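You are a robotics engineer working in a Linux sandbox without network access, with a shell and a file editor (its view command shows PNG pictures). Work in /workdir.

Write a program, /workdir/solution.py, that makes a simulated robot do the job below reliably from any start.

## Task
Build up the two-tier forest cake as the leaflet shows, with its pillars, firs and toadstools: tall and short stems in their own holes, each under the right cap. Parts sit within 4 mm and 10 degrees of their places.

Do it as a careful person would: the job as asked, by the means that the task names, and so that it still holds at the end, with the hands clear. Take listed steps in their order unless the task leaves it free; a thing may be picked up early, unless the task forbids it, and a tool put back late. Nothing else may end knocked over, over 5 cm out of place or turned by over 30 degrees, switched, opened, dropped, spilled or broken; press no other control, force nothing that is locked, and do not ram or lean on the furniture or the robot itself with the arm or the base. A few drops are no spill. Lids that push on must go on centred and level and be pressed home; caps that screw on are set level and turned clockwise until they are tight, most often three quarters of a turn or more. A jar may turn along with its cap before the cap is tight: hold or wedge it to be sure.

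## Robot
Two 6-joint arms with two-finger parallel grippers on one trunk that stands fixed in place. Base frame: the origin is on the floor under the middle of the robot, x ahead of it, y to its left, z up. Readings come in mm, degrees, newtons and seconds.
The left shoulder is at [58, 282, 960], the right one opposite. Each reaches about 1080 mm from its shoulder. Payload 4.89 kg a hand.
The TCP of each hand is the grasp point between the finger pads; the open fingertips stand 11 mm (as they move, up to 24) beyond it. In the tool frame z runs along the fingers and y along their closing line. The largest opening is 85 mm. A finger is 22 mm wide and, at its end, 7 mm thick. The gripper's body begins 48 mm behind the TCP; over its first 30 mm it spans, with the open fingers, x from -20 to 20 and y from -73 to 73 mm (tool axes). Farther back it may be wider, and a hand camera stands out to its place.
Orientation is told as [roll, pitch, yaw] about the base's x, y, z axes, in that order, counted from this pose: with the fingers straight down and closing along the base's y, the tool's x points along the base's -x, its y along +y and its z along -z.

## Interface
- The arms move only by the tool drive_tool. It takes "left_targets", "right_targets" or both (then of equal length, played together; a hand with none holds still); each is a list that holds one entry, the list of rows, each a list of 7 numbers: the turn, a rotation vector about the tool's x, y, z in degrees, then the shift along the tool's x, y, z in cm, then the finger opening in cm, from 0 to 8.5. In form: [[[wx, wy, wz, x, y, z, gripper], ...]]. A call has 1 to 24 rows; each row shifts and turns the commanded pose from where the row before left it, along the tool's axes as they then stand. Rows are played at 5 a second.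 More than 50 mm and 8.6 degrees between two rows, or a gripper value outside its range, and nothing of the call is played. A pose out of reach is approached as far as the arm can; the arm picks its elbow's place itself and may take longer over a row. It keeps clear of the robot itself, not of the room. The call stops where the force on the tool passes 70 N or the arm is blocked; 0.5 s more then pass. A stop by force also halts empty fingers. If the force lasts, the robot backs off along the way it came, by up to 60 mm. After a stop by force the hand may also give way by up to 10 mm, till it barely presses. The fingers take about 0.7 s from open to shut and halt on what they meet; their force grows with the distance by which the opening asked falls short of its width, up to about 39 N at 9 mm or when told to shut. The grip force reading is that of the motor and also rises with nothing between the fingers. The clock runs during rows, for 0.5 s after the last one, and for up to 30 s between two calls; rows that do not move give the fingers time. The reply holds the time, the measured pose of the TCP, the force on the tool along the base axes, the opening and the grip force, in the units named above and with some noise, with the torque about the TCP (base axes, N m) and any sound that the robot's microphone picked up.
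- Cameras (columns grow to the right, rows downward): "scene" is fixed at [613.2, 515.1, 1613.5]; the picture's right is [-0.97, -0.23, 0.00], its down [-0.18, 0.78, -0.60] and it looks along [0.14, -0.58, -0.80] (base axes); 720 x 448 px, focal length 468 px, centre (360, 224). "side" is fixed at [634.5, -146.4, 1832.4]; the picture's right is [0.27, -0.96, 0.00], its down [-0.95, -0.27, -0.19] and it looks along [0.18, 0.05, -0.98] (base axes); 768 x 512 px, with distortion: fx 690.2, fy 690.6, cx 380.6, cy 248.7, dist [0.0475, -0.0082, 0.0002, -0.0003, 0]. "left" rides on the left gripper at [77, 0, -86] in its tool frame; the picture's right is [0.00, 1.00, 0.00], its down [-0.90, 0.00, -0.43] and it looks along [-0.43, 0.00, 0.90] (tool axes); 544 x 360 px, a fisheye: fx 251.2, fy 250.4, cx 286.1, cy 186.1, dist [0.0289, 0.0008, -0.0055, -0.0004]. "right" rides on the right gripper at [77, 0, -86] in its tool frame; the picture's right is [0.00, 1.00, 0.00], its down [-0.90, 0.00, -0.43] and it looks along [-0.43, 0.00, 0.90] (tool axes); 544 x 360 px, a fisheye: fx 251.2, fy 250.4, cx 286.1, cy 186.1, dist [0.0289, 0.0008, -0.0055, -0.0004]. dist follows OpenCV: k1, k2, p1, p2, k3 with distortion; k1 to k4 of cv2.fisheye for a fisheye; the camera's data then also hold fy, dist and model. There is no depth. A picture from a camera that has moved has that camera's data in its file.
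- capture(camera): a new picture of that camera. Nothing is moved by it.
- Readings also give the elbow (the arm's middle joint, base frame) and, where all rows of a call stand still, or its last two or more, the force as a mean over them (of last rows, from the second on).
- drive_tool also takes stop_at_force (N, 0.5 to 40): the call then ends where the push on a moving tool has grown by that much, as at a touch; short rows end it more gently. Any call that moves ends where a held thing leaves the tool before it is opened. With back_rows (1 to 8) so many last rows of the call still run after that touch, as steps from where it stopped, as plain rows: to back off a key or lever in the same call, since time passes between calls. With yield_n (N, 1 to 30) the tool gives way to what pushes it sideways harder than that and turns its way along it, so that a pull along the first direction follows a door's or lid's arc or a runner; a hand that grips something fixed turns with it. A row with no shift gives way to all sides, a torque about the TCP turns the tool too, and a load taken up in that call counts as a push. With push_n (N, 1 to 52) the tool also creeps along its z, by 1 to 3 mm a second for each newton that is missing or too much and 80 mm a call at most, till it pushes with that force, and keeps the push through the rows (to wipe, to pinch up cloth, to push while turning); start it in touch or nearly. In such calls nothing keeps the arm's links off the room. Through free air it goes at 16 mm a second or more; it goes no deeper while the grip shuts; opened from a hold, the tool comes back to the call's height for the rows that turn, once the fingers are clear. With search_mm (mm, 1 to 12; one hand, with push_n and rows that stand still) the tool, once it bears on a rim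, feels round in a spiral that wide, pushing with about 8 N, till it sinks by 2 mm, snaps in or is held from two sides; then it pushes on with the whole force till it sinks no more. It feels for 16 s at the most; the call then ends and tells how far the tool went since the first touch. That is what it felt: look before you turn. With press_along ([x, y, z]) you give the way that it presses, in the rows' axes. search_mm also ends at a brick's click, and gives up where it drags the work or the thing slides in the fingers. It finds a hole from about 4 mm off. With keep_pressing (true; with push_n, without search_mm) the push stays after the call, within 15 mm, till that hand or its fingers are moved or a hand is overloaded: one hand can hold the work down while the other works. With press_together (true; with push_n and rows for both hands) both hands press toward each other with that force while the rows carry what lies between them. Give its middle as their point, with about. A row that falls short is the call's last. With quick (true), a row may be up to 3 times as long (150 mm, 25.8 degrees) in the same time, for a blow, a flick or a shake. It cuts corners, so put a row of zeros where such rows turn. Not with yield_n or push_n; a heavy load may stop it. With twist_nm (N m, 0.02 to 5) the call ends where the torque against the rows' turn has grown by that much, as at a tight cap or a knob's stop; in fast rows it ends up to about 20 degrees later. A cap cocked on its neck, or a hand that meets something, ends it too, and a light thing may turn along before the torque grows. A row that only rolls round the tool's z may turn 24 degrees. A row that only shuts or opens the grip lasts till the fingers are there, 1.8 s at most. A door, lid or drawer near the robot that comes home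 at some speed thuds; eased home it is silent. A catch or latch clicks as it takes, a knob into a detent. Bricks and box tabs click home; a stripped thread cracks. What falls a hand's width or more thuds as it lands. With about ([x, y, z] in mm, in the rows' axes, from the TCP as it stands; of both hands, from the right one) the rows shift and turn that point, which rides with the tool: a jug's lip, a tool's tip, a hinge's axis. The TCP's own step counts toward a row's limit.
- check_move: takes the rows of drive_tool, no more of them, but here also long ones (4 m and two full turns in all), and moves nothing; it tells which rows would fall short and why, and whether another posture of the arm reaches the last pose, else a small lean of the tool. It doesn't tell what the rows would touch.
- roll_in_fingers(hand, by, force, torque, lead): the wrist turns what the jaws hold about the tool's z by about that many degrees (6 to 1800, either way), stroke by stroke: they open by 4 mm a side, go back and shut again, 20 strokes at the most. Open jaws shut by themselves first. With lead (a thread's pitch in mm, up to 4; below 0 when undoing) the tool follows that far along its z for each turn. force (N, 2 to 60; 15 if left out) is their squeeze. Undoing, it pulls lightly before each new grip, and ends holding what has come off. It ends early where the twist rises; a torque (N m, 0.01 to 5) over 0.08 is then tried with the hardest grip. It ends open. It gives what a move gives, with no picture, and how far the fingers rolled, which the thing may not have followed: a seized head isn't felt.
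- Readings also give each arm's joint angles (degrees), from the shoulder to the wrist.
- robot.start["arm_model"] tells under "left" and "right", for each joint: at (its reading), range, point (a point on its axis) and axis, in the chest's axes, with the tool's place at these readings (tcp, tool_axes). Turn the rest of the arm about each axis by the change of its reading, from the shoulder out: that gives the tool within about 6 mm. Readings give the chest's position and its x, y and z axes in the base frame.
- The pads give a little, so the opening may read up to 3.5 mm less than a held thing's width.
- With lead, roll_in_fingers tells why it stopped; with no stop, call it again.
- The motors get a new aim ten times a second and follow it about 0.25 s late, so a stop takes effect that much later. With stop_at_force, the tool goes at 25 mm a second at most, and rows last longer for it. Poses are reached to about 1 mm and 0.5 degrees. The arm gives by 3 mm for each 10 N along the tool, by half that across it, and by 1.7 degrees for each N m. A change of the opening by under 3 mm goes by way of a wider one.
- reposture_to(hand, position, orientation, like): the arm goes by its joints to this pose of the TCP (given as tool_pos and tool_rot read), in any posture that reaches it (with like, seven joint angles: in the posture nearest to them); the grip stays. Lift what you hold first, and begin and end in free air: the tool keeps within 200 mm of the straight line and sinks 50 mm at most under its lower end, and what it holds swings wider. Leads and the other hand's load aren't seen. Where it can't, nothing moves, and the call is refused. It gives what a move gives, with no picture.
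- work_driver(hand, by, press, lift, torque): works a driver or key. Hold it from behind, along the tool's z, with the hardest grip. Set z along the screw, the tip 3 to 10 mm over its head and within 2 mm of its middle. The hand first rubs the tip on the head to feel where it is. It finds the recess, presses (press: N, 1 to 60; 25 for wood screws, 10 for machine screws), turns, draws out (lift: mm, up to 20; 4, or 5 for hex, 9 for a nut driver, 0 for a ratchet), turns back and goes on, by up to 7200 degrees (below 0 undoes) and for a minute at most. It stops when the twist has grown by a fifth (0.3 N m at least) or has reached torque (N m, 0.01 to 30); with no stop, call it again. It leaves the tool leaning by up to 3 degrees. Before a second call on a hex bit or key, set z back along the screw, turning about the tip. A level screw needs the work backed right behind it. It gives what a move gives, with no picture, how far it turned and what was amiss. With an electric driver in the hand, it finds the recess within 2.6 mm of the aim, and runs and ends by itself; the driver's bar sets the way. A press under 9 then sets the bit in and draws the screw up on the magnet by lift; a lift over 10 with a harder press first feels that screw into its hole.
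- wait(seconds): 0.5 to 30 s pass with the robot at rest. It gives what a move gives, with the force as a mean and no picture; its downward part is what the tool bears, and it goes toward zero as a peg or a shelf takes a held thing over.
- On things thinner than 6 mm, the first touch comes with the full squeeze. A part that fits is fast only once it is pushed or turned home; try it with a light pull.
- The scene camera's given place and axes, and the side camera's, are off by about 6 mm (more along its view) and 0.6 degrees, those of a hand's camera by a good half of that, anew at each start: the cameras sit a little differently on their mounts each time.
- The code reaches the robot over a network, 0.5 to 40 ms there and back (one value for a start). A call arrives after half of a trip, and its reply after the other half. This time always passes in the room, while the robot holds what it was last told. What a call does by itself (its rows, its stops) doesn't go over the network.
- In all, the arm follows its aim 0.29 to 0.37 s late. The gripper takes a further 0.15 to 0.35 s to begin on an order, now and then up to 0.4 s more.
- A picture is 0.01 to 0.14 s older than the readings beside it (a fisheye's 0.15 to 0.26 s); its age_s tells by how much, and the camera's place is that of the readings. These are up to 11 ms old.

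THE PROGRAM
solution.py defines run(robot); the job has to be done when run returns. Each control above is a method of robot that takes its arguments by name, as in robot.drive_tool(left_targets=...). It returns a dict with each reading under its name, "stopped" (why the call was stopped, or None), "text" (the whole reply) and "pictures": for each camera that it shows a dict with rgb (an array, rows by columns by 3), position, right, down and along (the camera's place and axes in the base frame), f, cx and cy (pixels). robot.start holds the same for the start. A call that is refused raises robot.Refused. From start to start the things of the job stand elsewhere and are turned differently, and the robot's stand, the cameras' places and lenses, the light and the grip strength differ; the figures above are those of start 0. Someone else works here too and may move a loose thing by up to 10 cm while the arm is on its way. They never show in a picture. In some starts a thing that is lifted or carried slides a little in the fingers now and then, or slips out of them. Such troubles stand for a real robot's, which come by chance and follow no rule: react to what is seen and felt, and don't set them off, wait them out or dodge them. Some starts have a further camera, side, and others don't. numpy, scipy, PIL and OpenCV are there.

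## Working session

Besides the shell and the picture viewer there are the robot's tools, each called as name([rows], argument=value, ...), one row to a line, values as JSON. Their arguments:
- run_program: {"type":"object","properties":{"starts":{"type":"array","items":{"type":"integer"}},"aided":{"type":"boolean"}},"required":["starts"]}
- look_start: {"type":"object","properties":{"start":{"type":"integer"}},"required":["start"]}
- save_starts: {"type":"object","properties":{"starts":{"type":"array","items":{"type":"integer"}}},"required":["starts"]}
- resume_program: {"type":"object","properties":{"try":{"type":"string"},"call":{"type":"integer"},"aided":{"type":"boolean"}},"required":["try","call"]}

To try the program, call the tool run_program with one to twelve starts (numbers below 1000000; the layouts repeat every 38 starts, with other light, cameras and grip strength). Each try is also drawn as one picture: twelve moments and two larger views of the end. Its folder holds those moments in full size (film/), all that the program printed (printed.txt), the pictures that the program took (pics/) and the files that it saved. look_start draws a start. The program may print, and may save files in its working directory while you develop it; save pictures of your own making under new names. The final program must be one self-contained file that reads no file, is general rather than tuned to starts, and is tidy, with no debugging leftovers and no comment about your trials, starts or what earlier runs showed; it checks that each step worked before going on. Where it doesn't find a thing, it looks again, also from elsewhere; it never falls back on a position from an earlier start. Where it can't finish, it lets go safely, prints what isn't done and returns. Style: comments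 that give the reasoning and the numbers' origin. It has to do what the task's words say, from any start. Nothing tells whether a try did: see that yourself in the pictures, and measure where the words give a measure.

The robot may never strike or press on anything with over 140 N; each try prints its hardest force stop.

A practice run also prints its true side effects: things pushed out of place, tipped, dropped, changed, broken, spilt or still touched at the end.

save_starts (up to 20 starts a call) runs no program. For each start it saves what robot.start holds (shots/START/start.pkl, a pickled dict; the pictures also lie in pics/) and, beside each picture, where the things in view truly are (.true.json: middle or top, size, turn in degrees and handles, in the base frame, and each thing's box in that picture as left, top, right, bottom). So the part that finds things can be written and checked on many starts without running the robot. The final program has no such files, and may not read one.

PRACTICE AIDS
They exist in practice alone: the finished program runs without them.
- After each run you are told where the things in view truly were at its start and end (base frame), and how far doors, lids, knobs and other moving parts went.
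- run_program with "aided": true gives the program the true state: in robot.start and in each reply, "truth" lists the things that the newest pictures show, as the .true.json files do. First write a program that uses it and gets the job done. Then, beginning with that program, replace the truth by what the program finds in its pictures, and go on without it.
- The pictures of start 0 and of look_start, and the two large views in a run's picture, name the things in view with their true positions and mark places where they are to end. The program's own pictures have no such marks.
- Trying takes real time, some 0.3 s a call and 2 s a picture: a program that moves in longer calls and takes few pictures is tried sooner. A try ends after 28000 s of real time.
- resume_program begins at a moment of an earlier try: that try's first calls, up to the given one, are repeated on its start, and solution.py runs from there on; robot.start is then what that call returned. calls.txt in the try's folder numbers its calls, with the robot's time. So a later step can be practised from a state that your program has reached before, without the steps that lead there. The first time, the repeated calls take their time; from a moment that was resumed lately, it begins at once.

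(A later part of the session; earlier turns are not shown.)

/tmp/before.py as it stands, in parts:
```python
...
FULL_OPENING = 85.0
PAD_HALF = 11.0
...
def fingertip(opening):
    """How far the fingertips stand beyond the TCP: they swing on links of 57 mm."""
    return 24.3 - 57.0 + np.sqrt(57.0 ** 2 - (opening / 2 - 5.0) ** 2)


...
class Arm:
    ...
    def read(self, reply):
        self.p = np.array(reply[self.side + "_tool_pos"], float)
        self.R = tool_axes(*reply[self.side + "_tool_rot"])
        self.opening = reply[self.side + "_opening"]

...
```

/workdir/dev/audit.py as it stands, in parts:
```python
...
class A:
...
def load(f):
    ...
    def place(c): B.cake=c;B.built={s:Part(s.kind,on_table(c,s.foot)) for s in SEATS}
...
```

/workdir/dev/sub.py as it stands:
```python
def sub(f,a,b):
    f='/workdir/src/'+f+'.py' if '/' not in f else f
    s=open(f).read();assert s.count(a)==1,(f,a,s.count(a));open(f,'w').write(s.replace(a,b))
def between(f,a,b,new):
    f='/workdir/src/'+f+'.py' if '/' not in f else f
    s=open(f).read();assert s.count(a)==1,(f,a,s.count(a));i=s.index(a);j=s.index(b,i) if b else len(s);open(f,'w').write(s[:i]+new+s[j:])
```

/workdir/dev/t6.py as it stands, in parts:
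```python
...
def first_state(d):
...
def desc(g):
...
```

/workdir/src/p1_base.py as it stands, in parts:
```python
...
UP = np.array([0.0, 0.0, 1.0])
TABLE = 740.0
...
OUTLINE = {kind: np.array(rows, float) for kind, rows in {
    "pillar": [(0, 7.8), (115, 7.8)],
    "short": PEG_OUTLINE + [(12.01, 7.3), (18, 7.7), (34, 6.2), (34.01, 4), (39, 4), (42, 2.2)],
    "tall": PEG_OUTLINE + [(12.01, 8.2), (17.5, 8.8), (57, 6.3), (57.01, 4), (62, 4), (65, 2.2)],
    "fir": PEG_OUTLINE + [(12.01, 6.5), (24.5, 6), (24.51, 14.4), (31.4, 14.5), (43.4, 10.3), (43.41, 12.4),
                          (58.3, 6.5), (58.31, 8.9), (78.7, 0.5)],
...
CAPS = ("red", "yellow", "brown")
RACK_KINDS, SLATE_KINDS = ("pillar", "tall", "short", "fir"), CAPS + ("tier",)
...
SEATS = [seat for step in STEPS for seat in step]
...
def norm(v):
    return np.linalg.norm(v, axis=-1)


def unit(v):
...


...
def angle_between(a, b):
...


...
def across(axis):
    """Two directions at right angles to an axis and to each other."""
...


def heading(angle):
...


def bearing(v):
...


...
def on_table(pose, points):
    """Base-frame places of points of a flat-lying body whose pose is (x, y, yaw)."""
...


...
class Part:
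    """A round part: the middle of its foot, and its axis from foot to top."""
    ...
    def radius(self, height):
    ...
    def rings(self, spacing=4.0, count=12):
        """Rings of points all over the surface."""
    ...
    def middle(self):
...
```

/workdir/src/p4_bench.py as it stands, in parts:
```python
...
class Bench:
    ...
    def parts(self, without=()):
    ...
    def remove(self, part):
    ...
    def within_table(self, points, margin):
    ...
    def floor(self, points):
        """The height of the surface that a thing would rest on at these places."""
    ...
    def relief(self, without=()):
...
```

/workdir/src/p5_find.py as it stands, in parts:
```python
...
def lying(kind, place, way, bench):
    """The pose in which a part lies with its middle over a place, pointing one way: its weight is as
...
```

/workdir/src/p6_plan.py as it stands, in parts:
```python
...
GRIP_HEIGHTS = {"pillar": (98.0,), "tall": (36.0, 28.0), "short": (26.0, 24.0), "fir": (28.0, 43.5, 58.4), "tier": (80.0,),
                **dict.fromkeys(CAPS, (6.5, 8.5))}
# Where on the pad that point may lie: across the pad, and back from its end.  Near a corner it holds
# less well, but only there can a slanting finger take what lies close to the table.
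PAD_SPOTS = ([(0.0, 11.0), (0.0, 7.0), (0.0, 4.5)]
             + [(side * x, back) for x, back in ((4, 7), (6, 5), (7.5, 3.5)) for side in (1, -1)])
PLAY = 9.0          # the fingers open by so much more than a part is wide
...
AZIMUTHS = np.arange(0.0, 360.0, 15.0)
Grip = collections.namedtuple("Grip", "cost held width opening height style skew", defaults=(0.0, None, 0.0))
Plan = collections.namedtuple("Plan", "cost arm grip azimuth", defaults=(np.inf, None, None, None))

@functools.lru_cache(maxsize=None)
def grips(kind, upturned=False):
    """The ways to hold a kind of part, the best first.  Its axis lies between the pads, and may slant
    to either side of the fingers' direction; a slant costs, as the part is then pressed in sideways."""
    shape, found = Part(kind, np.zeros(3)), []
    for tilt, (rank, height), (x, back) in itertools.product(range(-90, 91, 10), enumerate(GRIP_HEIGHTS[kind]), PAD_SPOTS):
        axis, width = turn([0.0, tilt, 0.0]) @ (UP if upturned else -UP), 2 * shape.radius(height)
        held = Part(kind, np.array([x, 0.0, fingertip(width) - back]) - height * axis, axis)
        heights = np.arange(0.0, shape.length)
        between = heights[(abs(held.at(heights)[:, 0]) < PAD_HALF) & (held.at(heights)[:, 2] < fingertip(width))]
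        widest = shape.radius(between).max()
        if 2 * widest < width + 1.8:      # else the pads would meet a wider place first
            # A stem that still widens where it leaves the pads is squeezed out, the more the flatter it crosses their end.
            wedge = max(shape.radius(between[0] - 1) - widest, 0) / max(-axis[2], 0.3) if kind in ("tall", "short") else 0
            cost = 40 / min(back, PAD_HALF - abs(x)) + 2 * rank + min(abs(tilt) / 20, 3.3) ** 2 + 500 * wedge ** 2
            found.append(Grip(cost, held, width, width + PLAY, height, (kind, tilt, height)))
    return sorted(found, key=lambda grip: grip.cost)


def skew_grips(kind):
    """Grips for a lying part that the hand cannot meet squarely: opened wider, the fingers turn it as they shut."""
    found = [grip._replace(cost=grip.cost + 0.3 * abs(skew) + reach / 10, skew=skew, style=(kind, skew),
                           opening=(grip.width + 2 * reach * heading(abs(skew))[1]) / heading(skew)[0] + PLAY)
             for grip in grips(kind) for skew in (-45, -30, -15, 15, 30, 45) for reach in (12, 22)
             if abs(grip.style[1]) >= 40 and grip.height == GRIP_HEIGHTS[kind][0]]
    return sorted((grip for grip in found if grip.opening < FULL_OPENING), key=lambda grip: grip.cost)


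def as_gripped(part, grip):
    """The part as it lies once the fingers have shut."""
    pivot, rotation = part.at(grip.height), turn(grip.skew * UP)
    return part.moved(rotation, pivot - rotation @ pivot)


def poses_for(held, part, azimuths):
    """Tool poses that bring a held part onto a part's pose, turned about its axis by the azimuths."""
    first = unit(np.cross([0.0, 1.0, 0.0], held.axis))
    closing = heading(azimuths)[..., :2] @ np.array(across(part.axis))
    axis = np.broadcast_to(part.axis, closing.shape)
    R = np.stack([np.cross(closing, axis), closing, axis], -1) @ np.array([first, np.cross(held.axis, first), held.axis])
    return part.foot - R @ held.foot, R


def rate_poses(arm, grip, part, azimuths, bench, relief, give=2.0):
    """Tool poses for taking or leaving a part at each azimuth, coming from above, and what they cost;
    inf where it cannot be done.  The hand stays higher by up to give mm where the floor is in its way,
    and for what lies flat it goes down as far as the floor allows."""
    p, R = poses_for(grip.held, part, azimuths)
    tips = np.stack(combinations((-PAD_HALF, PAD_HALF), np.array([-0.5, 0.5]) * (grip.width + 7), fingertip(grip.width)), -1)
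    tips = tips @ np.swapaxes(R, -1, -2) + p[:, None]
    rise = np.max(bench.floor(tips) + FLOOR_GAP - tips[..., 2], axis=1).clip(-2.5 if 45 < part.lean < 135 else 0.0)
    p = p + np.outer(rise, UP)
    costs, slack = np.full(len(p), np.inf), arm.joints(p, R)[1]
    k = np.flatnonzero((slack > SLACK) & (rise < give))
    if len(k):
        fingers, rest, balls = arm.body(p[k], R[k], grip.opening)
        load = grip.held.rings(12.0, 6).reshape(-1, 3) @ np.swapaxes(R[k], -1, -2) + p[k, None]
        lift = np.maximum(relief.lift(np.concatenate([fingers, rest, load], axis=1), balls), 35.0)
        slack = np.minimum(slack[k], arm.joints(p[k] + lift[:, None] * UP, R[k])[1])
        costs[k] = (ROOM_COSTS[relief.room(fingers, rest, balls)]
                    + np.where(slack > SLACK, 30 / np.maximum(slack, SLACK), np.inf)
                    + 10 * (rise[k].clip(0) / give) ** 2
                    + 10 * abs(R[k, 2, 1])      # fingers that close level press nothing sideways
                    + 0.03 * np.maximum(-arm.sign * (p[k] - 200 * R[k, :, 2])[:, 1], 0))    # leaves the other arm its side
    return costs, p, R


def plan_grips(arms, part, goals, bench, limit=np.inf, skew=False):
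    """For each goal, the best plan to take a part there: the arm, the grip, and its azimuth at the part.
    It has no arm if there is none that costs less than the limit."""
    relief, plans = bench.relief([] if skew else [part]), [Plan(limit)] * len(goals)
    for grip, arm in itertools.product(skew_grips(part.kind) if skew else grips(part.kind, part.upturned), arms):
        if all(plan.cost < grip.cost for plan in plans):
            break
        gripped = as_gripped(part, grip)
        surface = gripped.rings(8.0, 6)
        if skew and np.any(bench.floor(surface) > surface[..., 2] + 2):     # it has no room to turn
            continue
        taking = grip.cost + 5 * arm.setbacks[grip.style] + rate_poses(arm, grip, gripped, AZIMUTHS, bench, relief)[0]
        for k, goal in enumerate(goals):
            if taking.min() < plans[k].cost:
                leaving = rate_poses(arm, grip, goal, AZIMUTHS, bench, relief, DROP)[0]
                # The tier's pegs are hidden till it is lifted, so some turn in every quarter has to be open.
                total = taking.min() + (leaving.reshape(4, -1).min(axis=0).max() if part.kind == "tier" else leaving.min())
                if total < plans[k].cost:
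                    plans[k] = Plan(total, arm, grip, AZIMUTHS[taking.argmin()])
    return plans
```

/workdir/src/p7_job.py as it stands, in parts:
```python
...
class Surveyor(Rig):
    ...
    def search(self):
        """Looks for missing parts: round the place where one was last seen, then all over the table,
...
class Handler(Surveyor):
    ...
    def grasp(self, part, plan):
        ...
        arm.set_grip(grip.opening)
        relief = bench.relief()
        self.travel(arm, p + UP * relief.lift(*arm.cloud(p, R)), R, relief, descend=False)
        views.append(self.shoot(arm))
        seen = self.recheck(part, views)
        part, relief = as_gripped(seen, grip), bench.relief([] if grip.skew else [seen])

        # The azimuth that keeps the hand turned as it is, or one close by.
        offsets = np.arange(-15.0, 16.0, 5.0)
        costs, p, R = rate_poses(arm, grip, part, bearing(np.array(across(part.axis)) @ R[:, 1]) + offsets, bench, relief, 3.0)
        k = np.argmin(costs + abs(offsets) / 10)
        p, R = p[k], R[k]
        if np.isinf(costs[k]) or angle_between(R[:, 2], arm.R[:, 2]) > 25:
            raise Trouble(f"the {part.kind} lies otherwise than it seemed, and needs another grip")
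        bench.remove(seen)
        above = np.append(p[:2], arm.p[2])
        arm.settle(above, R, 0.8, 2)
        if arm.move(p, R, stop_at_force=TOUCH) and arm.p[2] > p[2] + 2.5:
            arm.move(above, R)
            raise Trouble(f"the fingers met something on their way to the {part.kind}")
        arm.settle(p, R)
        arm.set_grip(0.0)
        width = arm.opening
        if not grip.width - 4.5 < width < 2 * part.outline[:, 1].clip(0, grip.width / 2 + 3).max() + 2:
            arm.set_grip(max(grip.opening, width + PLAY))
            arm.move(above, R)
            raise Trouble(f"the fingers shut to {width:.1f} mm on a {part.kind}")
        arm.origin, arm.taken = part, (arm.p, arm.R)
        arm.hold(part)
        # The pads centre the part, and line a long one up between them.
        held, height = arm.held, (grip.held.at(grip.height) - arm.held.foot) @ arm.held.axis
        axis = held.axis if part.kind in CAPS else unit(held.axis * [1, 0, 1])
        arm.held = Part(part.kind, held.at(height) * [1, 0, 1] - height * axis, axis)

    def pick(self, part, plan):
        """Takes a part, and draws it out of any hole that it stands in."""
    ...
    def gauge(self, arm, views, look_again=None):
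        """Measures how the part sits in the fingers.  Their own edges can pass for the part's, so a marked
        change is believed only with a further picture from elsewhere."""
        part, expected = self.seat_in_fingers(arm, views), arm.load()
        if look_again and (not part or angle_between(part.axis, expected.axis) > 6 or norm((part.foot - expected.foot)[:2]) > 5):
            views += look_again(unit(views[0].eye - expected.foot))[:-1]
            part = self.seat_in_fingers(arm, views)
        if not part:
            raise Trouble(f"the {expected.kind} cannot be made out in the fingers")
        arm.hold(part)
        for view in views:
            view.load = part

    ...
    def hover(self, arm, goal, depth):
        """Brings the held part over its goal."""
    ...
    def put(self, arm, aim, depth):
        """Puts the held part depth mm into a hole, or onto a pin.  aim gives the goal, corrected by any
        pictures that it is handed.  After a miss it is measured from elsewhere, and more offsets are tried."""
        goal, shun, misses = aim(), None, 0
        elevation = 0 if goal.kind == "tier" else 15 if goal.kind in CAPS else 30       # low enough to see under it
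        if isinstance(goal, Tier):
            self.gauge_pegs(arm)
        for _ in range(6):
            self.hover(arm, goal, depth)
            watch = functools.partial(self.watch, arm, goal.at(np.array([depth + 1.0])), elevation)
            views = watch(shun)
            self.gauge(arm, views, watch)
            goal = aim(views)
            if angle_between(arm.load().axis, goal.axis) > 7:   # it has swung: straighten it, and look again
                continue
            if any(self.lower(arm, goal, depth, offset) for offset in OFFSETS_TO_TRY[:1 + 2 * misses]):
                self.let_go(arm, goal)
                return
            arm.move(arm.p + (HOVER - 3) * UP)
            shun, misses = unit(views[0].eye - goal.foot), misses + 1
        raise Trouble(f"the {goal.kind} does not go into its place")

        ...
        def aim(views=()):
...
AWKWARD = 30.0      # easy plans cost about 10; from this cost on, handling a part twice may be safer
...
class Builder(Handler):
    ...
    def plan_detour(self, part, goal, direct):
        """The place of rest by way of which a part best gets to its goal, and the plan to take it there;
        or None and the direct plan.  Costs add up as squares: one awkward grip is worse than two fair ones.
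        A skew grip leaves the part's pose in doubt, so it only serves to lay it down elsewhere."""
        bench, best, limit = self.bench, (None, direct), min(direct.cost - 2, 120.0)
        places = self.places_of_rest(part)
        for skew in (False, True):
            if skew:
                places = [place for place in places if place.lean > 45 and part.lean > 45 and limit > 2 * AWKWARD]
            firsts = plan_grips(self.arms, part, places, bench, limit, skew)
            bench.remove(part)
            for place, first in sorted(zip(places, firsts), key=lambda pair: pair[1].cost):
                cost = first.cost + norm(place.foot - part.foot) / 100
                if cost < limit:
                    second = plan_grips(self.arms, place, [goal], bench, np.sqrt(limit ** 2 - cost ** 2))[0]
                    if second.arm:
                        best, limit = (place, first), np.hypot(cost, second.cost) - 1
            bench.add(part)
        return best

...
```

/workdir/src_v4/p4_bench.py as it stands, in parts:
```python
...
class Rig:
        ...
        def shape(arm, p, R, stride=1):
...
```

View /workdir/v/a.png

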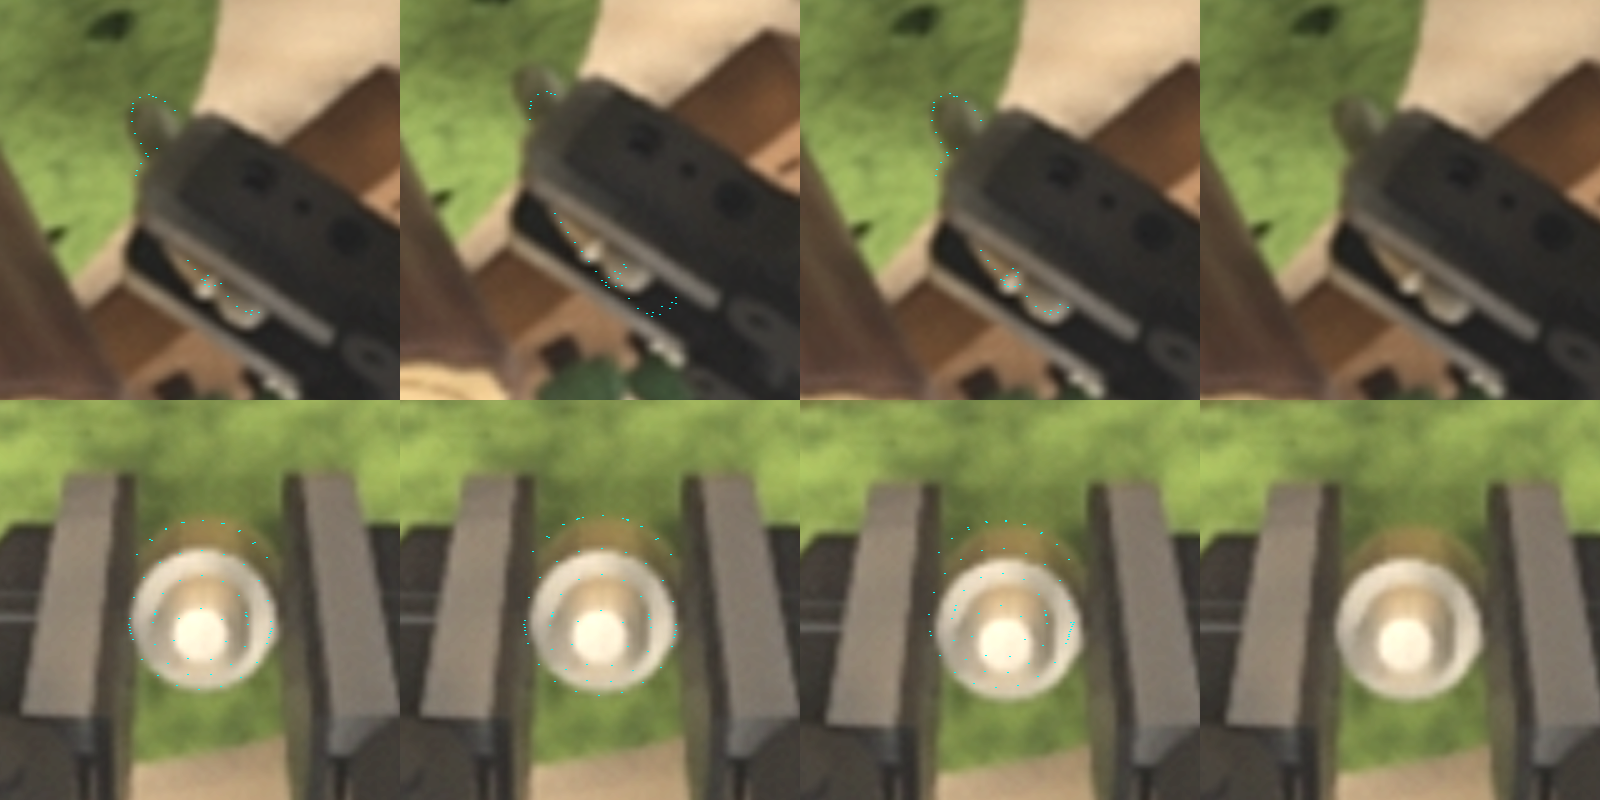

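```bash
cd /workdir && nproc && cat dev/mc.py dev/jumps.py dev/gcache.py | cut -c1-220; cat dev/t6.py | cut -c1-200; ls -d runs/0{18,19,2}* | tr '\n' ' '; echo; grep -h "  gauge" runs/0{18,19,20,26,29}_*/printed.txt | python3 -c "
import sys,re,numpy as np
v=[]
for l in sys.stdin:
    m=re.search(r'gauge( TWICE)? d \[(.*?)\] ang (\S+) sc (\S+) sight (\S+)',l);d=np.array(m[2].split(),float);v.append((bool(m[1]),np.linalg.norm(d),float(m[3]),float(m[5])))
v=np.array(v);print(len(v),'twice',v[:,0].sum());o=v[v[:,0]==0];print([(t,int((o[:,1]>t).sum())) for t in (3,4,4.5,5,6,8)])"
```

```text
2
exec(open('/workdir/dev/t5.py').read().split('for d in sys')[0])
def scene(s,kind,rng):
    """Layout s at the stage at which a kind is due, with one such part lying at random near the rack."""
    rig=Rig(Rb(s));B=rig.bench;T=truth(s);c=[t for t in T if t['name']=='forest cake'][0]
    B.cake=np.array([*c['centre'][:2],c['yaw']]);B.surveyed=True
    P=np.array([t['centre'][:2] for t in T if t['name']=='cake pillar']);m=P.mean(0);w=unit(P[P[:,1].argmax()]-P[P[:,1].argmin()]);yaw=bearing(w)-90
    B.trays['rack']=Tray('rack',[*(m-75*heading(yaw)[:2]),yaw]);pose=B.trays['rack'].pose
    n={'short':4,'tall':7,'fir':14}[kind]
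    for seat in SEATS[:n]: B.built[seat]=Part(seat.kind,on_table(B.cake,seat.foot))
    B.loose=[Part('fir',on_table(pose,[25,y,756])) for y in (-75,-25,25,75)][:3 if kind=='fir' else 4]
    if kind=='fir': B.loose=[]
    while True:
        home=on_table(pose,[{'fir':25,'tall':-25,'short':-75}[kind],rng.choice([-75,-25,25,75]),740]);q=home+rng.uniform(60,140)*heading(rng.uniform(0,360))
        p=lying(kind,q,heading(rng.uniform(0,360)),B);R=p.rings().reshape(-1,3)
        if np.all(B.floor((R[:,None]+5*heading(np.arange(0,360,90))).reshape(-1,3))==TABLE): break
    B.loose.append(p);return rig,p
def take(rig,p,limit=120):
    B=rig.bench;rel=B.relief([p]);best=limit
    for g in grips(p.kind):
        if g.cost>best or best<40: break
        best=min([best]+[g.cost+rate_poses(a,g,p,AZIMUTHS,B,rel)[0].min() for a in rig.arms])
    return best<limit
if __name__=='__main__':
  rng=np.random.default_rng(0)
  for kind in ('short','tall','fir'):
    C=collections.Counter()
    for s in range(38):
      for _ in range(2):
        rig,p=scene(s,kind,rng);B=rig.bench
        if take(rig,p): C['ok']+=1;continue
        keep=B.loose;B.loose=[p];alone=take(rig,p);B.loose=keep[:-1]
        turned=next((a for a in (20,-20,40,-40) if take(rig,lying(kind,p.middle,heading(bearing(p.axis)+a),B))),None)
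        C[('alone' if alone else '')+('turned' if turned else '') or 'none']+=1;print(s,kind,p.middle.round(),round(bearing(p.axis)),alone,turned)
    print(kind,dict(C))
"""Things that moved without being near the fingers, from the truth of an aided run."""
exec(open('/workdir/dev/look.py').read())
for d in sys.argv[1:]:
    r=Run(d);prev={};tools=None
    for k,(n,kw,q) in enumerate([('s',{},r.start)]+r.log):
        if 'left_tool_pos' in q: tools=np.array([q['left_tool_pos'],q['right_tool_pos']])
        for t in q.get('truth',[]) if n in('s','capture') else []:
            c=np.array(t['centre'] if 'centre' in t else t.get('top'));L=prev.setdefault(t['name'],[])
            if not any(norm(c-x)<4 for x in L):
                if k and norm(tools-c).min()>75 and c[2]<800: print(d,k,t['name'],c,'tilt',t.get('tilt'),'tool dist',norm(tools-c).round())
                L.append(c)
exec(open('/workdir/dev/samples.py').read())
def evalg(runs,kinds=None,show=True):
    E=collections.defaultdict(list);out=[]
    for d in runs:
        r,G=gauges(d)
        for _,k,b,a,vs,t in G:
            if kinds and a.held.kind not in kinds or a.held.kind=='red' and k>1100: continue
            before=a.load()
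            try: b.gauge(a,vs)
            except Trouble: print(d,k,'TROUBLE');continue
            P=a.load();out.append((d,k,b,a,vs,t,P))
            for v in vs: v.load=None
            if t:
                e=(P.middle-t['centre']);x=unit(np.cross(a.R[:,1],UP));E[P.kind].append([e@x*np.sign(x@a.R[:,0]),e@a.R[:,1],e[2],P.lean-t.get('tilt',0)])
                if show and (norm(e[:2])>1.8 or abs(P.lean-t.get('tilt',0))>4): print(d,k,P.kind,len(vs),np.array(E[P.kind][-1]),'lean',round(P.lean))
    for k,e in E.items(): print(k,len(e),'median',np.median(e,0),'rms',np.sqrt(np.mean(np.square(e),0)))
    return out
ALL=('011_start34','011_start0','011_start37','011_start26')
exec(open('/workdir/dev/look.py').read())
src=open('/workdir/dev/t5.py').read();exec(src[src.index('def detect'):src.index('for d in sys.argv')])
def first_state(d):
    f=f'/workdir/v/st_{d}.pk'
    if not os.path.exists(f):
        r=Run(d)
        for k in r.caps:
            st=r.log[k-1][2].get('state')
            if st and len(st['loose'])>=20: break
        pickle.dump((r.start,st),open(f,'wb'))
    start,st=pickle.load(open(f,'rb'))
    class R_: pass
    R_.start=start;b=Builder(R_);B=b.bench
    B.cake=st['cake'];B.trays={n:Tray(n,p) for n,p in st['trays'].items()};B.loose=[mk(t) for t in st['loose']];B.surveyed=True;B.table=st.get('table',B.table)
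    if np.isinf(B.table[0,0]): B.table[0,0]=598
    return b
def desc(g):
    q=g.held.at(g.height);return f"{np.degrees(np.arctan2(g.held.axis[0],-g.held.axis[2])):.0f}@{g.height:.0f}({q[0]:.0f},{fingertip(g.width)-q[2]:.0f})"
if __name__=='__main__':
  for d in sys.argv[1:]:
    rig=first_state(d) if d>'010' else detect(d);t0=time.time();print(d[9:],int(d[9:])%38,rig.bench.cake.round(),rig.bench.table[0,0],plan_all(rig),round(time.time()-t0))
runs/018_start156 runs/018_start157 runs/018_start159 runs/018_start160 runs/018_start161 runs/018_start163 runs/018_start164 runs/018_start165 runs/018_start166 runs/018_start168 runs/018_start169 runs/018_start183 runs/019_start195 runs/019_start197 runs/019_start199 runs/019_start204 runs/019_start208 runs/019_start210 runs/019_start211 runs/019_start213 runs/019_start214 runs/019_start238 runs/020_start193 runs/020_start205 runs/020_start209 runs/020_start216 runs/020_start217 runs/020_start220 runs/020_start224 runs/020_start225 runs/020_start226 runs/020_start227 runs/021_start162 runs/021_start200 runs/021_start217 runs/022_start162 runs/022_start205 runs/022_start217 runs/023_start162 runs/023_start217 runs/024_start162 runs/024_start205 runs/024_start217 runs/025_start0 runs/025_start2 runs/025_start22 runs/025_start25 runs/025_start28 runs/025_start6 runs/026_start229 runs/026_start243 runs/026_start247 runs/026_start251 runs/026_start256 runs/026_start257 runs/026_start258 runs/026_start260 runs/026_start261 runs/026_start265 runs/027_start266 runs/027_start268 runs/027_start269 runs/027_start270 runs/027_start271 runs/027_start272 runs/027_start273 runs/027_start274 runs/027_start275 runs/027_start276 runs/028_start277 runs/028_start278 runs/028_start279 runs/028_start280 runs/028_start282 runs/028_start283 runs/028_start284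 runs/028_start286 runs/028_start287 runs/029_start278 
850 twice 3.0
[(3, 40), (4, 19), (4.5, 11), (5, 7), (6, 6), (8, 3)]
```

```bash
cd /workdir && cat dev/samples.py | cut -c1-250; python3 - <<'P'
import glob,re,numpy as np
for f in sorted(sum([glob.glob(f'/workdir/runs/{b}_*/printed.txt') for b in ('018','019','020','026','029')],[])):
    L=[l for l in open(f).read().split('\n') if l];pick=''
    for i,l in enumerate(L):
        if 'PICK' in l: pick=re.sub(r'.*PICK (\w+).*(tilt \S+ \S+).*',r'\1 \2',l)
        m=re.search(r'\[ *(\d+) .*gauge( TWICE)? d \[(.*?)\] ang (\S+) sc (\S+) sight (\S+)',l)
        nx=[x for x in L[i+1:i+3] if 'lower' in x][:1] if m else None
        if m and (np.linalg.norm(np.array(m[3].split(),float))>4 or nx and ('MISS' in nx[0] or float(re.search(r'short (\S+)',nx[0])[1])>3.9)) and not pick.startswith('tier'):
            print(f[14:26],m[1],pick,m[2] or '','d',m[3],'ang',m[4],'sc',m[5],m[6],'|',re.sub(r'.*lower','',nx[0]).split('off')[0] if nx else '')
P
```

```text
"""Collects, from recorded runs, the pairs of pictures that gauged a held part."""
exec(open('/workdir/dev/look.py').read())
import re
def gauges(d):
    r=Run(d);out=[]
    for line in open(r.d+'/printed.txt'):
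        m=re.match(r'\[ *(\d+) +\d+\] +gauge',line)
        if not m: continue
        k=int(m[1]);nxt=[c for c in r.caps if c>k]
        if not nxt: continue
        b=r.rig(k);i=[j for j,a in enumerate(b.arms) if a.held]
        if not i: continue
        a=b.arms[i[0]];vs=r.views(k)
        if vs[0].side==vs[1].side or vs[1].k-vs[0].k>3: vs=vs[1:]
        T=[t for t in r.truth(k) if NAMES.get(t['name'])==a.held.kind]
        t=min(T,key=lambda t:norm(t['centre']-a.load().middle)) if T else None
        if t and norm(t['centre']-a.load().middle)>25: t=None
        out.append((d,k,b,a,vs,t))
    return r,out
018_start156 303 short tilt 60@26 (6,5)  d 1.8 0.  0.1 ang 2.0 sc 0.51 1.4 |  in (0, 0) short 5.2 
018_start160 129 pillar tilt -30@98 (0,11)  d -1.6 -0.4 -4.3 ang 0.8 sc 0.54 1.4 |  in (0, 0) short 3.8 
018_start163 172 pillar tilt -20@98 (0,11)  d -4.5  0.7 -2.1 ang 2.0 sc 0.58 1.4 |  in (0, 0) short 1.3 
018_start164 331 short tilt 0@26 (0,11)  d  2.1 -0.1 -3.8 ang 1.1 sc 0.40 1.2 |  in (0, 0) short 4.0 
018_start169 793 fir tilt 0@28 (0,11)  d  1.6  0.  -2.2 ang 1.0 sc 0.48 1.1 |  MISS (0, 0) short 14.9 
018_start183 650 fir tilt -50@28 (0,7)  d -1.6  0.3 -0.1 ang 1.0 sc 0.61 0.9 |  MISS (0, 0) short 14.6 
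019_start197 240 short tilt -20@26 (0,11)  d  0.7  0.1 -1.4 ang 2.7 sc 0.45 0.9 |  MISS (0, 0) short 15.2 
019_start208 125 pillar tilt -30@98 (0,11)  d -1.   0.6 -4.7 ang 0.4 sc 0.50 1.4 |  in (0, 0) short 4.5 
019_start211 88 pillar tilt -30@98 (0,11)  d -0.9  0.6 -4.2 ang 0.4 sc 0.51 1.4 |  in (0, 0) short 3.9 
019_start211 236 short tilt 0@26 (-6,5)  d  3.5  0.1 -2.3 ang 2.4 sc 0.49 0.8 |  in (0, 0) short 2.5 
019_start213 371 short tilt 20@26 (0,11)  d  8.3  0.  -3.6 ang 12.1 sc 0.29 0.9 | 
019_start213 441 short tilt 60@26 (6,5)  d  2.2 -0.   0.6 ang 1.1 sc 0.43 1.4 |  MISS (0, 0) short 14.7 
019_start213 747 brown tilt 0@8 (-4,7)  d  2.9  0.1 -2.9 ang 11.7 sc 0.53 1.1 | 
019_start213 1003 fir tilt 50@58 (8,4)  d -0.2  0.2  3.2 ang 1.6 sc 0.38 1.1 |  MISS (0, 0) short 13.3 
019_start213 1019 fir tilt 50@58 (8,4)  d  5.9 -0.5  1.6 ang 6.5 sc 0.33 1.4 |  MISS (0, 0) short 14.7 
019_start213 1054 fir tilt 50@58 (8,4)  d 8.1 0.1 9.8 ang 21.5 sc 0.41 0.9 | 
019_start214 628 fir tilt -20@28 (0,11)  d  0.6  0.6 -0.4 ang 0.3 sc 0.47 0.7 |  in (0, 0) short 4.3 
019_start238 272 short tilt 60@26 (6,5)  d  0.6 -0.1 -0.2 ang 1.7 sc 0.54 1.4 |  in (0, 0) short 4.4 
019_start238 312 short tilt 60@26 (6,5)  d  2.4 -0.  -0.8 ang 0.9 sc 0.48 1.4 |  in (0, 0) short 5.9 
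020_start193 91 pillar tilt -50@98 (0,11)  d 10.7  0.3  9.5 ang 0.7 sc 0.60 1.6 |  in (0, 0) short 0.3 
020_start193 595 red tilt 0@8 (-4,7)  d  0.2  0.1 -4.2 ang 0.1 sc 0.60 1.3 |  in (0, 0) short 1.8 
020_start193 714 fir tilt 40@28 (0,11)  d  0.3  0.1 -0.  ang 1.2 sc 0.39 1.3 |  MISS (0, 0) short 15.0 
020_start205 246 short tilt 60@26 (6,5)  d  2.1 -0.   0.7 ang 1.5 sc 0.47 1.5 |  in (0, 0) short 4.3 
020_start205 770 fir tilt 0@28 (0,11)  d -3.4  0.2  5.3 ang 1.4 sc 0.33 0.9 |  in (0, 0) short 6.6 
020_start216 276 short tilt 60@26 (6,5)  d  1.5 -0.   0.7 ang 1.0 sc 0.44 1.4 |  in (0, 0) short 4.6 
020_start216 408 tall tilt -20@28 (0,11)  d  1.6  0.  -2.2 ang 3.9 sc 0.34 0.6 |  MISS (0, 0) short 14.3 
020_start216 428 tall tilt -20@28 (0,11)  d -3.6 -0.4  3.3 ang 3.7 sc 0.55 0.5 |  in (0, 0) short -0.6 
020_start224 89 pillar tilt -30@98 (0,11)  d -1.8 -0.2  2.1 ang 0.4 sc 0.45 1.5 |  MISS (0, 0) short 65.1 
020_start224 343 short tilt -60@26 (-6,5)  d  0.5 -0.4 -0.  ang 1.3 sc 0.47 1.5 |  in (0, 0) short 4.4 
020_start224 428 tall tilt -70@28 (-6,5)  d -2.9  0.   1.1 ang 0.5 sc 0.48 1.4 |  in (0, 0) short 4.3 
020_start224 594 red tilt 0@8 (4,7)  d -2.7  0.2  3.  ang 0.7 sc 0.45 1.2 |  in (0, 0) short -2.7 
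020_start225 198 pillar tilt -20@98 (0,11)  d -2.3 -0.3  1.5 ang 0.5 sc 0.50 1.3 |  MISS (0, 0) short 65.6 
020_start227 672 fir tilt 0@28 (0,11)  d  0.8 -0.2  1.  ang 2.8 sc 0.35 1.0 |  MISS (0, 0) short 15.6 
026_start229 88 pillar tilt -20@98 (0,11)  d -2.6 -0.5  0.4 ang 0.3 sc 0.61 1.4 |  MISS (0, 0) short 65.4 
026_start229 680 fir tilt -10@28 (0,11)  d -0.7 -0.6 -1.  ang 1.9 sc 0.29 0.8 |  MISS (0, 0) short 14.5 
026_start243 126 pillar tilt -10@98 (0,11)  d -1.8  0.3 -4.4 ang 0.8 sc 0.64 1.4 |  in (0, 0) short 0.9 
026_start247 87 pillar tilt 20@98 (0,11)  d  2.1 -0.3 -1.2 ang 0.8 sc 0.52 1.3 |  MISS (0, 0) short 65.7 
026_start247 254 short tilt -40@24 (-6,5)  d -0.7  0.3  0.8 ang 1.2 sc 0.48 1.4 |  MISS (0, 0) short 14.1 
026_start251 288 short tilt 30@26 (0,11)  d  1.2  0.  -1.4 ang 0.3 sc 0.36 1.2 |  in (0, 0) short 4.1 
026_start256 764 fir tilt 40@44 (4,7)  d  2.   0.  -0.2 ang 1.5 sc 0.50 1.2 |  MISS (0, 0) short 14.5 
026_start261 316 short tilt -10@26 (0,11)  d  2.3  0.  -3.6 ang 0.7 sc 0.45 1.1 |  MISS (0, 0) short 15.0 
026_start265 243 short tilt 30@26 (0,11)  d  2.   0.1 -0.7 ang 1.9 sc 0.54 0.9 |  MISS (0, 0) short 15.2 
026_start265 263 short tilt 30@26 (0,11)  d -2.9  0.1  3.  ang 0.8 sc 0.50 1.4 |  in (0, 0) short -1.3 
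```

```bash
cd /workdir && cat > dev/wall.py <<'P'
"""A part that has rolled against the rack or the board: is there a way to its goal?"""
__name__='x';exec(open('/workdir/dev/t6.py').read())
def stage(d,kind):
    b=first_state(d);B=b.bench;n={'pillar':3,'short':6,'tall':8,'fir':17}[kind]
    for seat in SEATS[:n]:
        B.loose.remove(next(p for p in B.loose if p.kind==seat.kind));B.built[seat]=Part(seat.kind,on_table(B.cake,seat.foot))
    B.loose.remove(next(p for p in B.loose if p.kind==kind))
    b.look_at=lambda *a:None
    return b,SEATS[n]
def sight_holes(view,pose,holes,search):
    P=[(m,on_table(pose,m)) for m,_ in holes];P=[(m,q) for m,q in P if all(norm((p.foot-q)[:2])>9 for p in b.bench.loose) and q[0]<pose[0]+50];return [m for m,_ in P],[q for _,q in P]
colour_map=lambda v,n,p:np.ones(len(p))
def clear(p,B,gap=1.):
    R=p.rings().reshape(-1,3);o=np.vstack([q.rings().reshape(-1,3) for q in B.parts()])
    return np.all(B.floor((R[:,None]+gap*heading(np.arange(0,360,90))).reshape(-1,3))==TABLE) and cKDTree(o).query(R)[0].min()>2 and B.within_table(R,5)
def against(b,kind,rng,near=(1,14)):
    B=b.bench
    while True:
        c=B.trays['rack'].pose if rng.random()<.6 else B.cake;q=np.array([*(c[:2]+rng.uniform(-200,200,2)),TABLE])
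        if q[0]>B.cake[0]+110: continue
        if B.floor(q[None])[0]>TABLE: continue
        p=lying(kind,q,heading(rng.uniform(0,360)),B)
        if abs(p.lean-90)<20 and clear(p,B,near[0]) and not clear(p,B,near[1]): return p
def way(b,p,seat):
    goal=b.goal(seat);plan=plan_grips(b.arms,p,[goal],b.bench)[0];place=None
    if plan.cost>AWKWARD: place,plan=b.plan_detour(p,goal,plan)
    return plan,place
P
cat > dev/tmp.py <<'P'
exec(open('/workdir/dev/wall.py').read())
b,seat=stage('029_start278','short');B=b.bench
p=lying('short',np.array([780,222,740.]),heading(52.),B);B.loose.append(p);print(p.foot,p.axis)
t=time.time();print(way(b,p,seat),time.time()-t)
rel=B.relief([p]);print('take',sorted((round(g.cost+rate_poses(a,g,p,AZIMUTHS,B,rel)[0].min()),desc(g)) for g in grips('short') for a in b.arms if np.isfinite(rate_poses(a,g,p,AZIMUTHS,B,rel)[0].min()))[:5])
print(len(grips('short')),len(skew_grips('short')))
rng=np.random.default_rng(1);C=collections.Counter()
for d in sorted(os.path.basename(x) for x in glob.glob('/workdir/runs/026*'))[:10]:
    for kind in ('short','tall','fir'):
        b,seat=stage(d,kind);p=against(b,kind,rng);b.bench.loose.append(p);plan,place=way(b,p,seat);C[kind,bool(plan.arm)]+=1
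        print(d[-3:],kind,p.middle.round(),round(bearing(p.axis)),round(min(plan.cost,999)),'detour' if place else '',flush=True)
print(C)
P
timeout 570 python3 dev/tmp.py
```

```text
[767.31 205.76 752.53] [ 0.6   0.77 -0.19]
(Plan(cost=inf, arm=None, grip=None, azimuth=None), None) 2.4727635383605957
take []
342 1296
229 short [737. 282. 747.] 73 45 detour
229 tall [736. 275. 748.] 122 52 detour
229 fir [ 780. -152.  753.] -26 48 detour
243 short [636. -26. 747.] -158 25 
243 tall [723. 417. 748.] 100 34 detour
243 fir [ 813. -165.  753.] -60 999 
247 short [916.  26. 747.] 18 999 
247 tall [677.  88. 748.] -168 25 
247 fir [683. 292. 753.] 121 15 detour
251 short [740. 103. 747.] -141 28 
251 tall [912. 317. 748.] -24 999 
251 fir [ 790. -280.  753.] 65 999 
256 short [797. 177. 747.] -89 999 
256 tall [993. 129. 748.] -158 999 
256 fir [ 715. -101.  753.] -137 20 
257 short [837.  65. 747.] -27 999 
257 tall [907. 335. 748.] -128 61 detour
257 fir [779.  73. 753.] 178 50 detour
258 short [751.  64. 747.] -162 30 
258 tall [738. 248. 748.] 1 21 detour
258 fir [733.  72. 753.] 172 22 
260 short [ 865. -237.  747.] -149 44 detour
260 tall [750. 255. 748.] 90 999 
260 fir [714.  65. 753.] -108 27 detour
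261 short [746. 111. 747.] 79 22 detour
261 tall [ 686. -233.  748.] -61 20 detour
261 fir [847. 357. 753.] -171 999 
265 short [740.  92. 747.] -108 37 detour
265 tall [782. 117. 748.] 47 999 
265 fir [762. 394. 753.] 95 16 detour
Counter({('short', True): 7, ('fir', True): 7, ('tall', True): 6, ('tall', False): 4, ('fir', False): 3, ('short', False): 3})
```

```bash
cd /workdir && cat > dev/e.py <<'P'
exec(open('/workdir/dev/sub.py').read())
# ---- makeshift grips
sub('p6_plan','''# Where on the pad that point may lie''','''# Heights that only serve to get a lying part out of a tight spot: pegs, pins, a fir's trunk, a pillar's far end.
MAKESHIFT_HEIGHTS = {"pillar": (57.0, 17.0), "tall": (5.0, 62.0), "short": (5.0, 39.0), "fir": (18.0, 5.0)}
# Where on the pad that point may lie''')
sub('p6_plan','''def grips(kind, upturned=False):''','''def grips(kind, upturned=False, makeshift=False):''')
sub('p6_plan','''    shape, found = Part(kind, np.zeros(3)), []
    for tilt, (rank, height), (x, back) in itertools.product(range(-90, 91, 10), enumerate(GRIP_HEIGHTS[kind]), PAD_SPOTS):
''','''    shape, choices, found = Part(kind, np.zeros(3)), (MAKESHIFT_HEIGHTS if makeshift else GRIP_HEIGHTS)[kind], []
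    for tilt, (rank, height), (x, back) in itertools.product(range(-90, 91, 10), enumerate(choices), PAD_SPOTS):
''')
sub('p6_plan','''            wedge = max(shape.radius(between[0] - 1) - widest, 0) / max(-axis[2], 0.3) if kind in ("tall", "short") else 0
            cost = 40 / min(back, PAD_HALF - abs(x)) + 2 * rank''','''            wedge = max(shape.radius(between[0] - 1) - widest, 0) / max(-axis[2], 0.3) if kind in ("tall", "short") else 0
            cost = pad_cost(x, back) + 2 * rank''')
sub('p6_plan','''@functools.lru_cache(maxsize=None)
def grips(''','''def pad_cost(x, back):
    return 40 / min(back, PAD_HALF - abs(x))


@functools.lru_cache(maxsize=None)
def grips(''')
between('p6_plan','def skew_grips(kind):','def as_gripped','''def makeshift_grips(kind):
    """Grips for a lying part that the hand cannot meet squarely.  It is held by an end, or from end to
    end; or the fingers come askew, opened wider, and turn it as they shut."""
    length = OUTLINE[kind][-1, 0]
    lengthwise = [Grip(pad_cost(x, back), Part(kind, [x, -way * length / 2, fingertip(length) - back], [0, way, 0]),
                       length, min(length + PLAY, FULL_OPENING), length / 2, (kind, "lengthwise"))
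                  for way in (1, -1) for x, back in PAD_SPOTS]
    found = [grip._replace(cost=grip.cost + 15) for grip in grips(kind, makeshift=True) + lengthwise]
    found += [grip._replace(cost=grip.cost + 0.3 * abs(skew) + reach / 10, skew=skew, style=(kind, skew),
                            opening=(grip.width + 2 * reach * heading(abs(skew))[1]) / heading(skew)[0] + PLAY)
              for grip in grips(kind) for skew in (-45, -30, -15, 15, 30, 45) for reach in (12, 22)
              if abs(grip.style[1]) >= 40 and grip.height == GRIP_HEIGHTS[kind][0]]
    return sorted((grip for grip in found if grip.width < grip.opening <= FULL_OPENING), key=lambda grip: grip.cost)


''')
between('p6_plan','def poses_for(held, part, azimuths):','def rate_poses','''def mark(held):
    """The direction across a held part whose azimuth is told: the closing line, or the fingers' direction
    if it is held from end to end."""
    return unit(np.cross(held.axis, np.cross([0.0, 1.0, 0.0] if abs(held.axis[1]) < 0.7 else UP, held.axis)))


def poses_for(held, part, azimuths):
    """Tool poses that bring a held part onto a part's pose, turned about its axis by the azimuths."""
    marks = heading(azimuths)[..., :2] @ np.array(across(part.axis))
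    axis = np.broadcast_to(part.axis, marks.shape)
    R = np.stack([np.cross(marks, axis), marks, axis], -1) @ np.array([np.cross(mark(held), held.axis), mark(held), held.axis])
    return part.foot - R @ held.foot, R


''')
sub('p6_plan','limit=np.inf, skew=False):','limit=np.inf, makeshift=False):')
sub('p6_plan','''    relief, plans = bench.relief([] if skew else [part]), [Plan(limit)] * len(goals)
    for grip, arm in itertools.product(skew_grips(part.kind) if skew else grips(part.kind, part.upturned), arms):
''','''    cleared, whole, plans = bench.relief([part]), bench.relief() if makeshift else None, [Plan(limit)] * len(goals)
    for grip, arm in itertools.product(makeshift_grips(part.kind) if makeshift else grips(part.kind, part.upturned), arms):
''')
sub('p6_plan','''        gripped = as_gripped(part, grip)
        surface = gripped.rings(8.0, 6)
        if skew and''','''        gripped, relief = as_gripped(part, grip), whole if grip.skew else cleared
        surface = gripped.rings(8.0, 6)
        if grip.skew and''')
sub('p7_job','''bearing(np.array(across(part.axis)) @ R[:, 1]) + offsets, bench, relief, 3.0)''','''azimuth + offsets, bench, relief, 3.0)''')
sub('p7_job','''        offsets = np.arange(-15.0, 16.0, 5.0)
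''','''        azimuth, offsets = bearing(np.array(across(part.axis)) @ R @ mark(grip.held)), np.arange(-15.0, 16.0, 5.0)
''')
sub('p7_job','''        if not grip.width - 4.5 < width < 2 * part.outline[:, 1].clip(0, grip.width / 2 + 3).max() + 2:''',
'''        if not grip.width - 4.5 < width < np.clip(2 * part.outline[:, 1].max(), grip.width, grip.width + 6) + 2:''')
sub('p7_job','''        # The pads centre the part, and line a long one up between them.
''','''        # The pads centre the part, and line a long one up between them unless they hold its ends.
''')
sub('p7_job','''axis = held.axis if part.kind in CAPS else unit''','''axis = held.axis if part.kind in CAPS or grip.width == part.length else unit''')
sub('p7_job','''        A skew grip leaves the part's pose in doubt, so it only serves to lay it down elsewhere."""''','''        A makeshift grip leaves the part's pose in doubt, so it only serves to lay it down elsewhere."""''')
sub('p7_job','''        for skew in (False, True):
            if skew:
                places = [place for place in places if place.lean > 45 and part.lean > 45 and limit > 2 * AWKWARD]
            firsts = plan_grips(self.arms, part, places, bench, limit, skew)
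''','''        for makeshift in (False, True):
            if makeshift:
                places = [place for place in places if place.lean > 45 and part.lean > 45 and limit > 2 * AWKWARD]
            if not places:
                break
            firsts = plan_grips(self.arms, part, places, bench, limit, makeshift)
''')
# ---- a second look after an apparent slide
sub('p7_job','''norm((part.foot - expected.foot)[:2]) > 5):''','''norm(part.foot - expected.foot) > 4.5):''')
sub('p7_job','''        for _ in range(6):
            self.hover(arm, goal, depth)
''','''        for _ in range(6):
            if misses != 1 or swung:    # a first miss may come of a wrong measure, so that is not planned on
                self.hover(arm, goal, depth)
''')
sub('p7_job','''        goal, shun, misses = aim(), None, 0
''','''        goal, shun, misses, swung = aim(), None, 0, False
''')
sub('p7_job','''            goal = aim(views)
            if angle_between(arm.load().axis, goal.axis) > 7:   # it has swung: straighten it, and look again
''','''            goal = aim(views)
            swung = angle_between(arm.load().axis, goal.axis) > 7
            if swung:   # it is straightened, and looked at again
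''')
P
python3 dev/e.py && cat > dev/tmp.py <<'P'
exec(open('/workdir/dev/wall.py').read())
def D(plan): return '' if not plan.arm else f'{plan.grip.style} h{plan.grip.height}'
b,seat=stage('029_start278','short');B=b.bench
p=lying('short',np.array([780,223,740.]),heading(52.),B);B.loose.append(p);print(p.foot,p.axis)
t=time.time();plan,place=way(b,p,seat);print(plan.cost,D(plan),time.time()-t)
print(collections.Counter(g.height for k in RACK_KINDS for g in grips(k,makeshift=True)))
rng=np.random.default_rng(1);C=collections.Counter()
for d in sorted(os.path.basename(x) for x in glob.glob('/workdir/runs/026*'))[:10]:
    for kind in ('short','tall','fir'):
        b,seat=stage(d,kind);p=against(b,kind,rng);b.bench.loose.append(p);t=time.time();plan,place=way(b,p,seat);C[kind,bool(plan.arm)]+=1
        if plan.cost>40: print(d[-3:],kind,p.middle.round(),round(bearing(p.axis)),round(min(plan.cost,999)),'detour' if place else '',D(plan),round(time.time()-t),flush=True)
print(C)
P
timeout 570 python3 dev/tmp.py
```

```text
[767.12 206.51 749.24] [ 0.61  0.79 -0.09]
inf  2.727221965789795
Counter({57.0: 171, 17.0: 171, 5.0: 96, 62.0: 37, 39.0: 37, 18.0: 26})
229 tall [736. 275. 748.] 122 52 detour ('tall', 90, 36.0) h36.0 3
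243 fir [ 813. -165.  753.] -60 999   23
247 short [916.  26. 747.] 18 999   3
251 tall [912. 317. 748.] -24 999   2
251 fir [ 790. -280.  753.] 65 999   47
256 tall [993. 129. 748.] -158 999   2
257 short [837.  65. 747.] -27 999   2
257 tall [907. 335. 748.] -128 47 detour ('tall', -90, 5.0) h5.0 6
257 fir [779.  73. 753.] 178 50 detour ('fir', -80, 58.4) h58.4 3
265 tall [782. 117. 748.] 47 999   3
Counter({('short', True): 8, ('fir', True): 8, ('tall', True): 7, ('tall', False): 3, ('fir', False): 2, ('short', False): 2})
```

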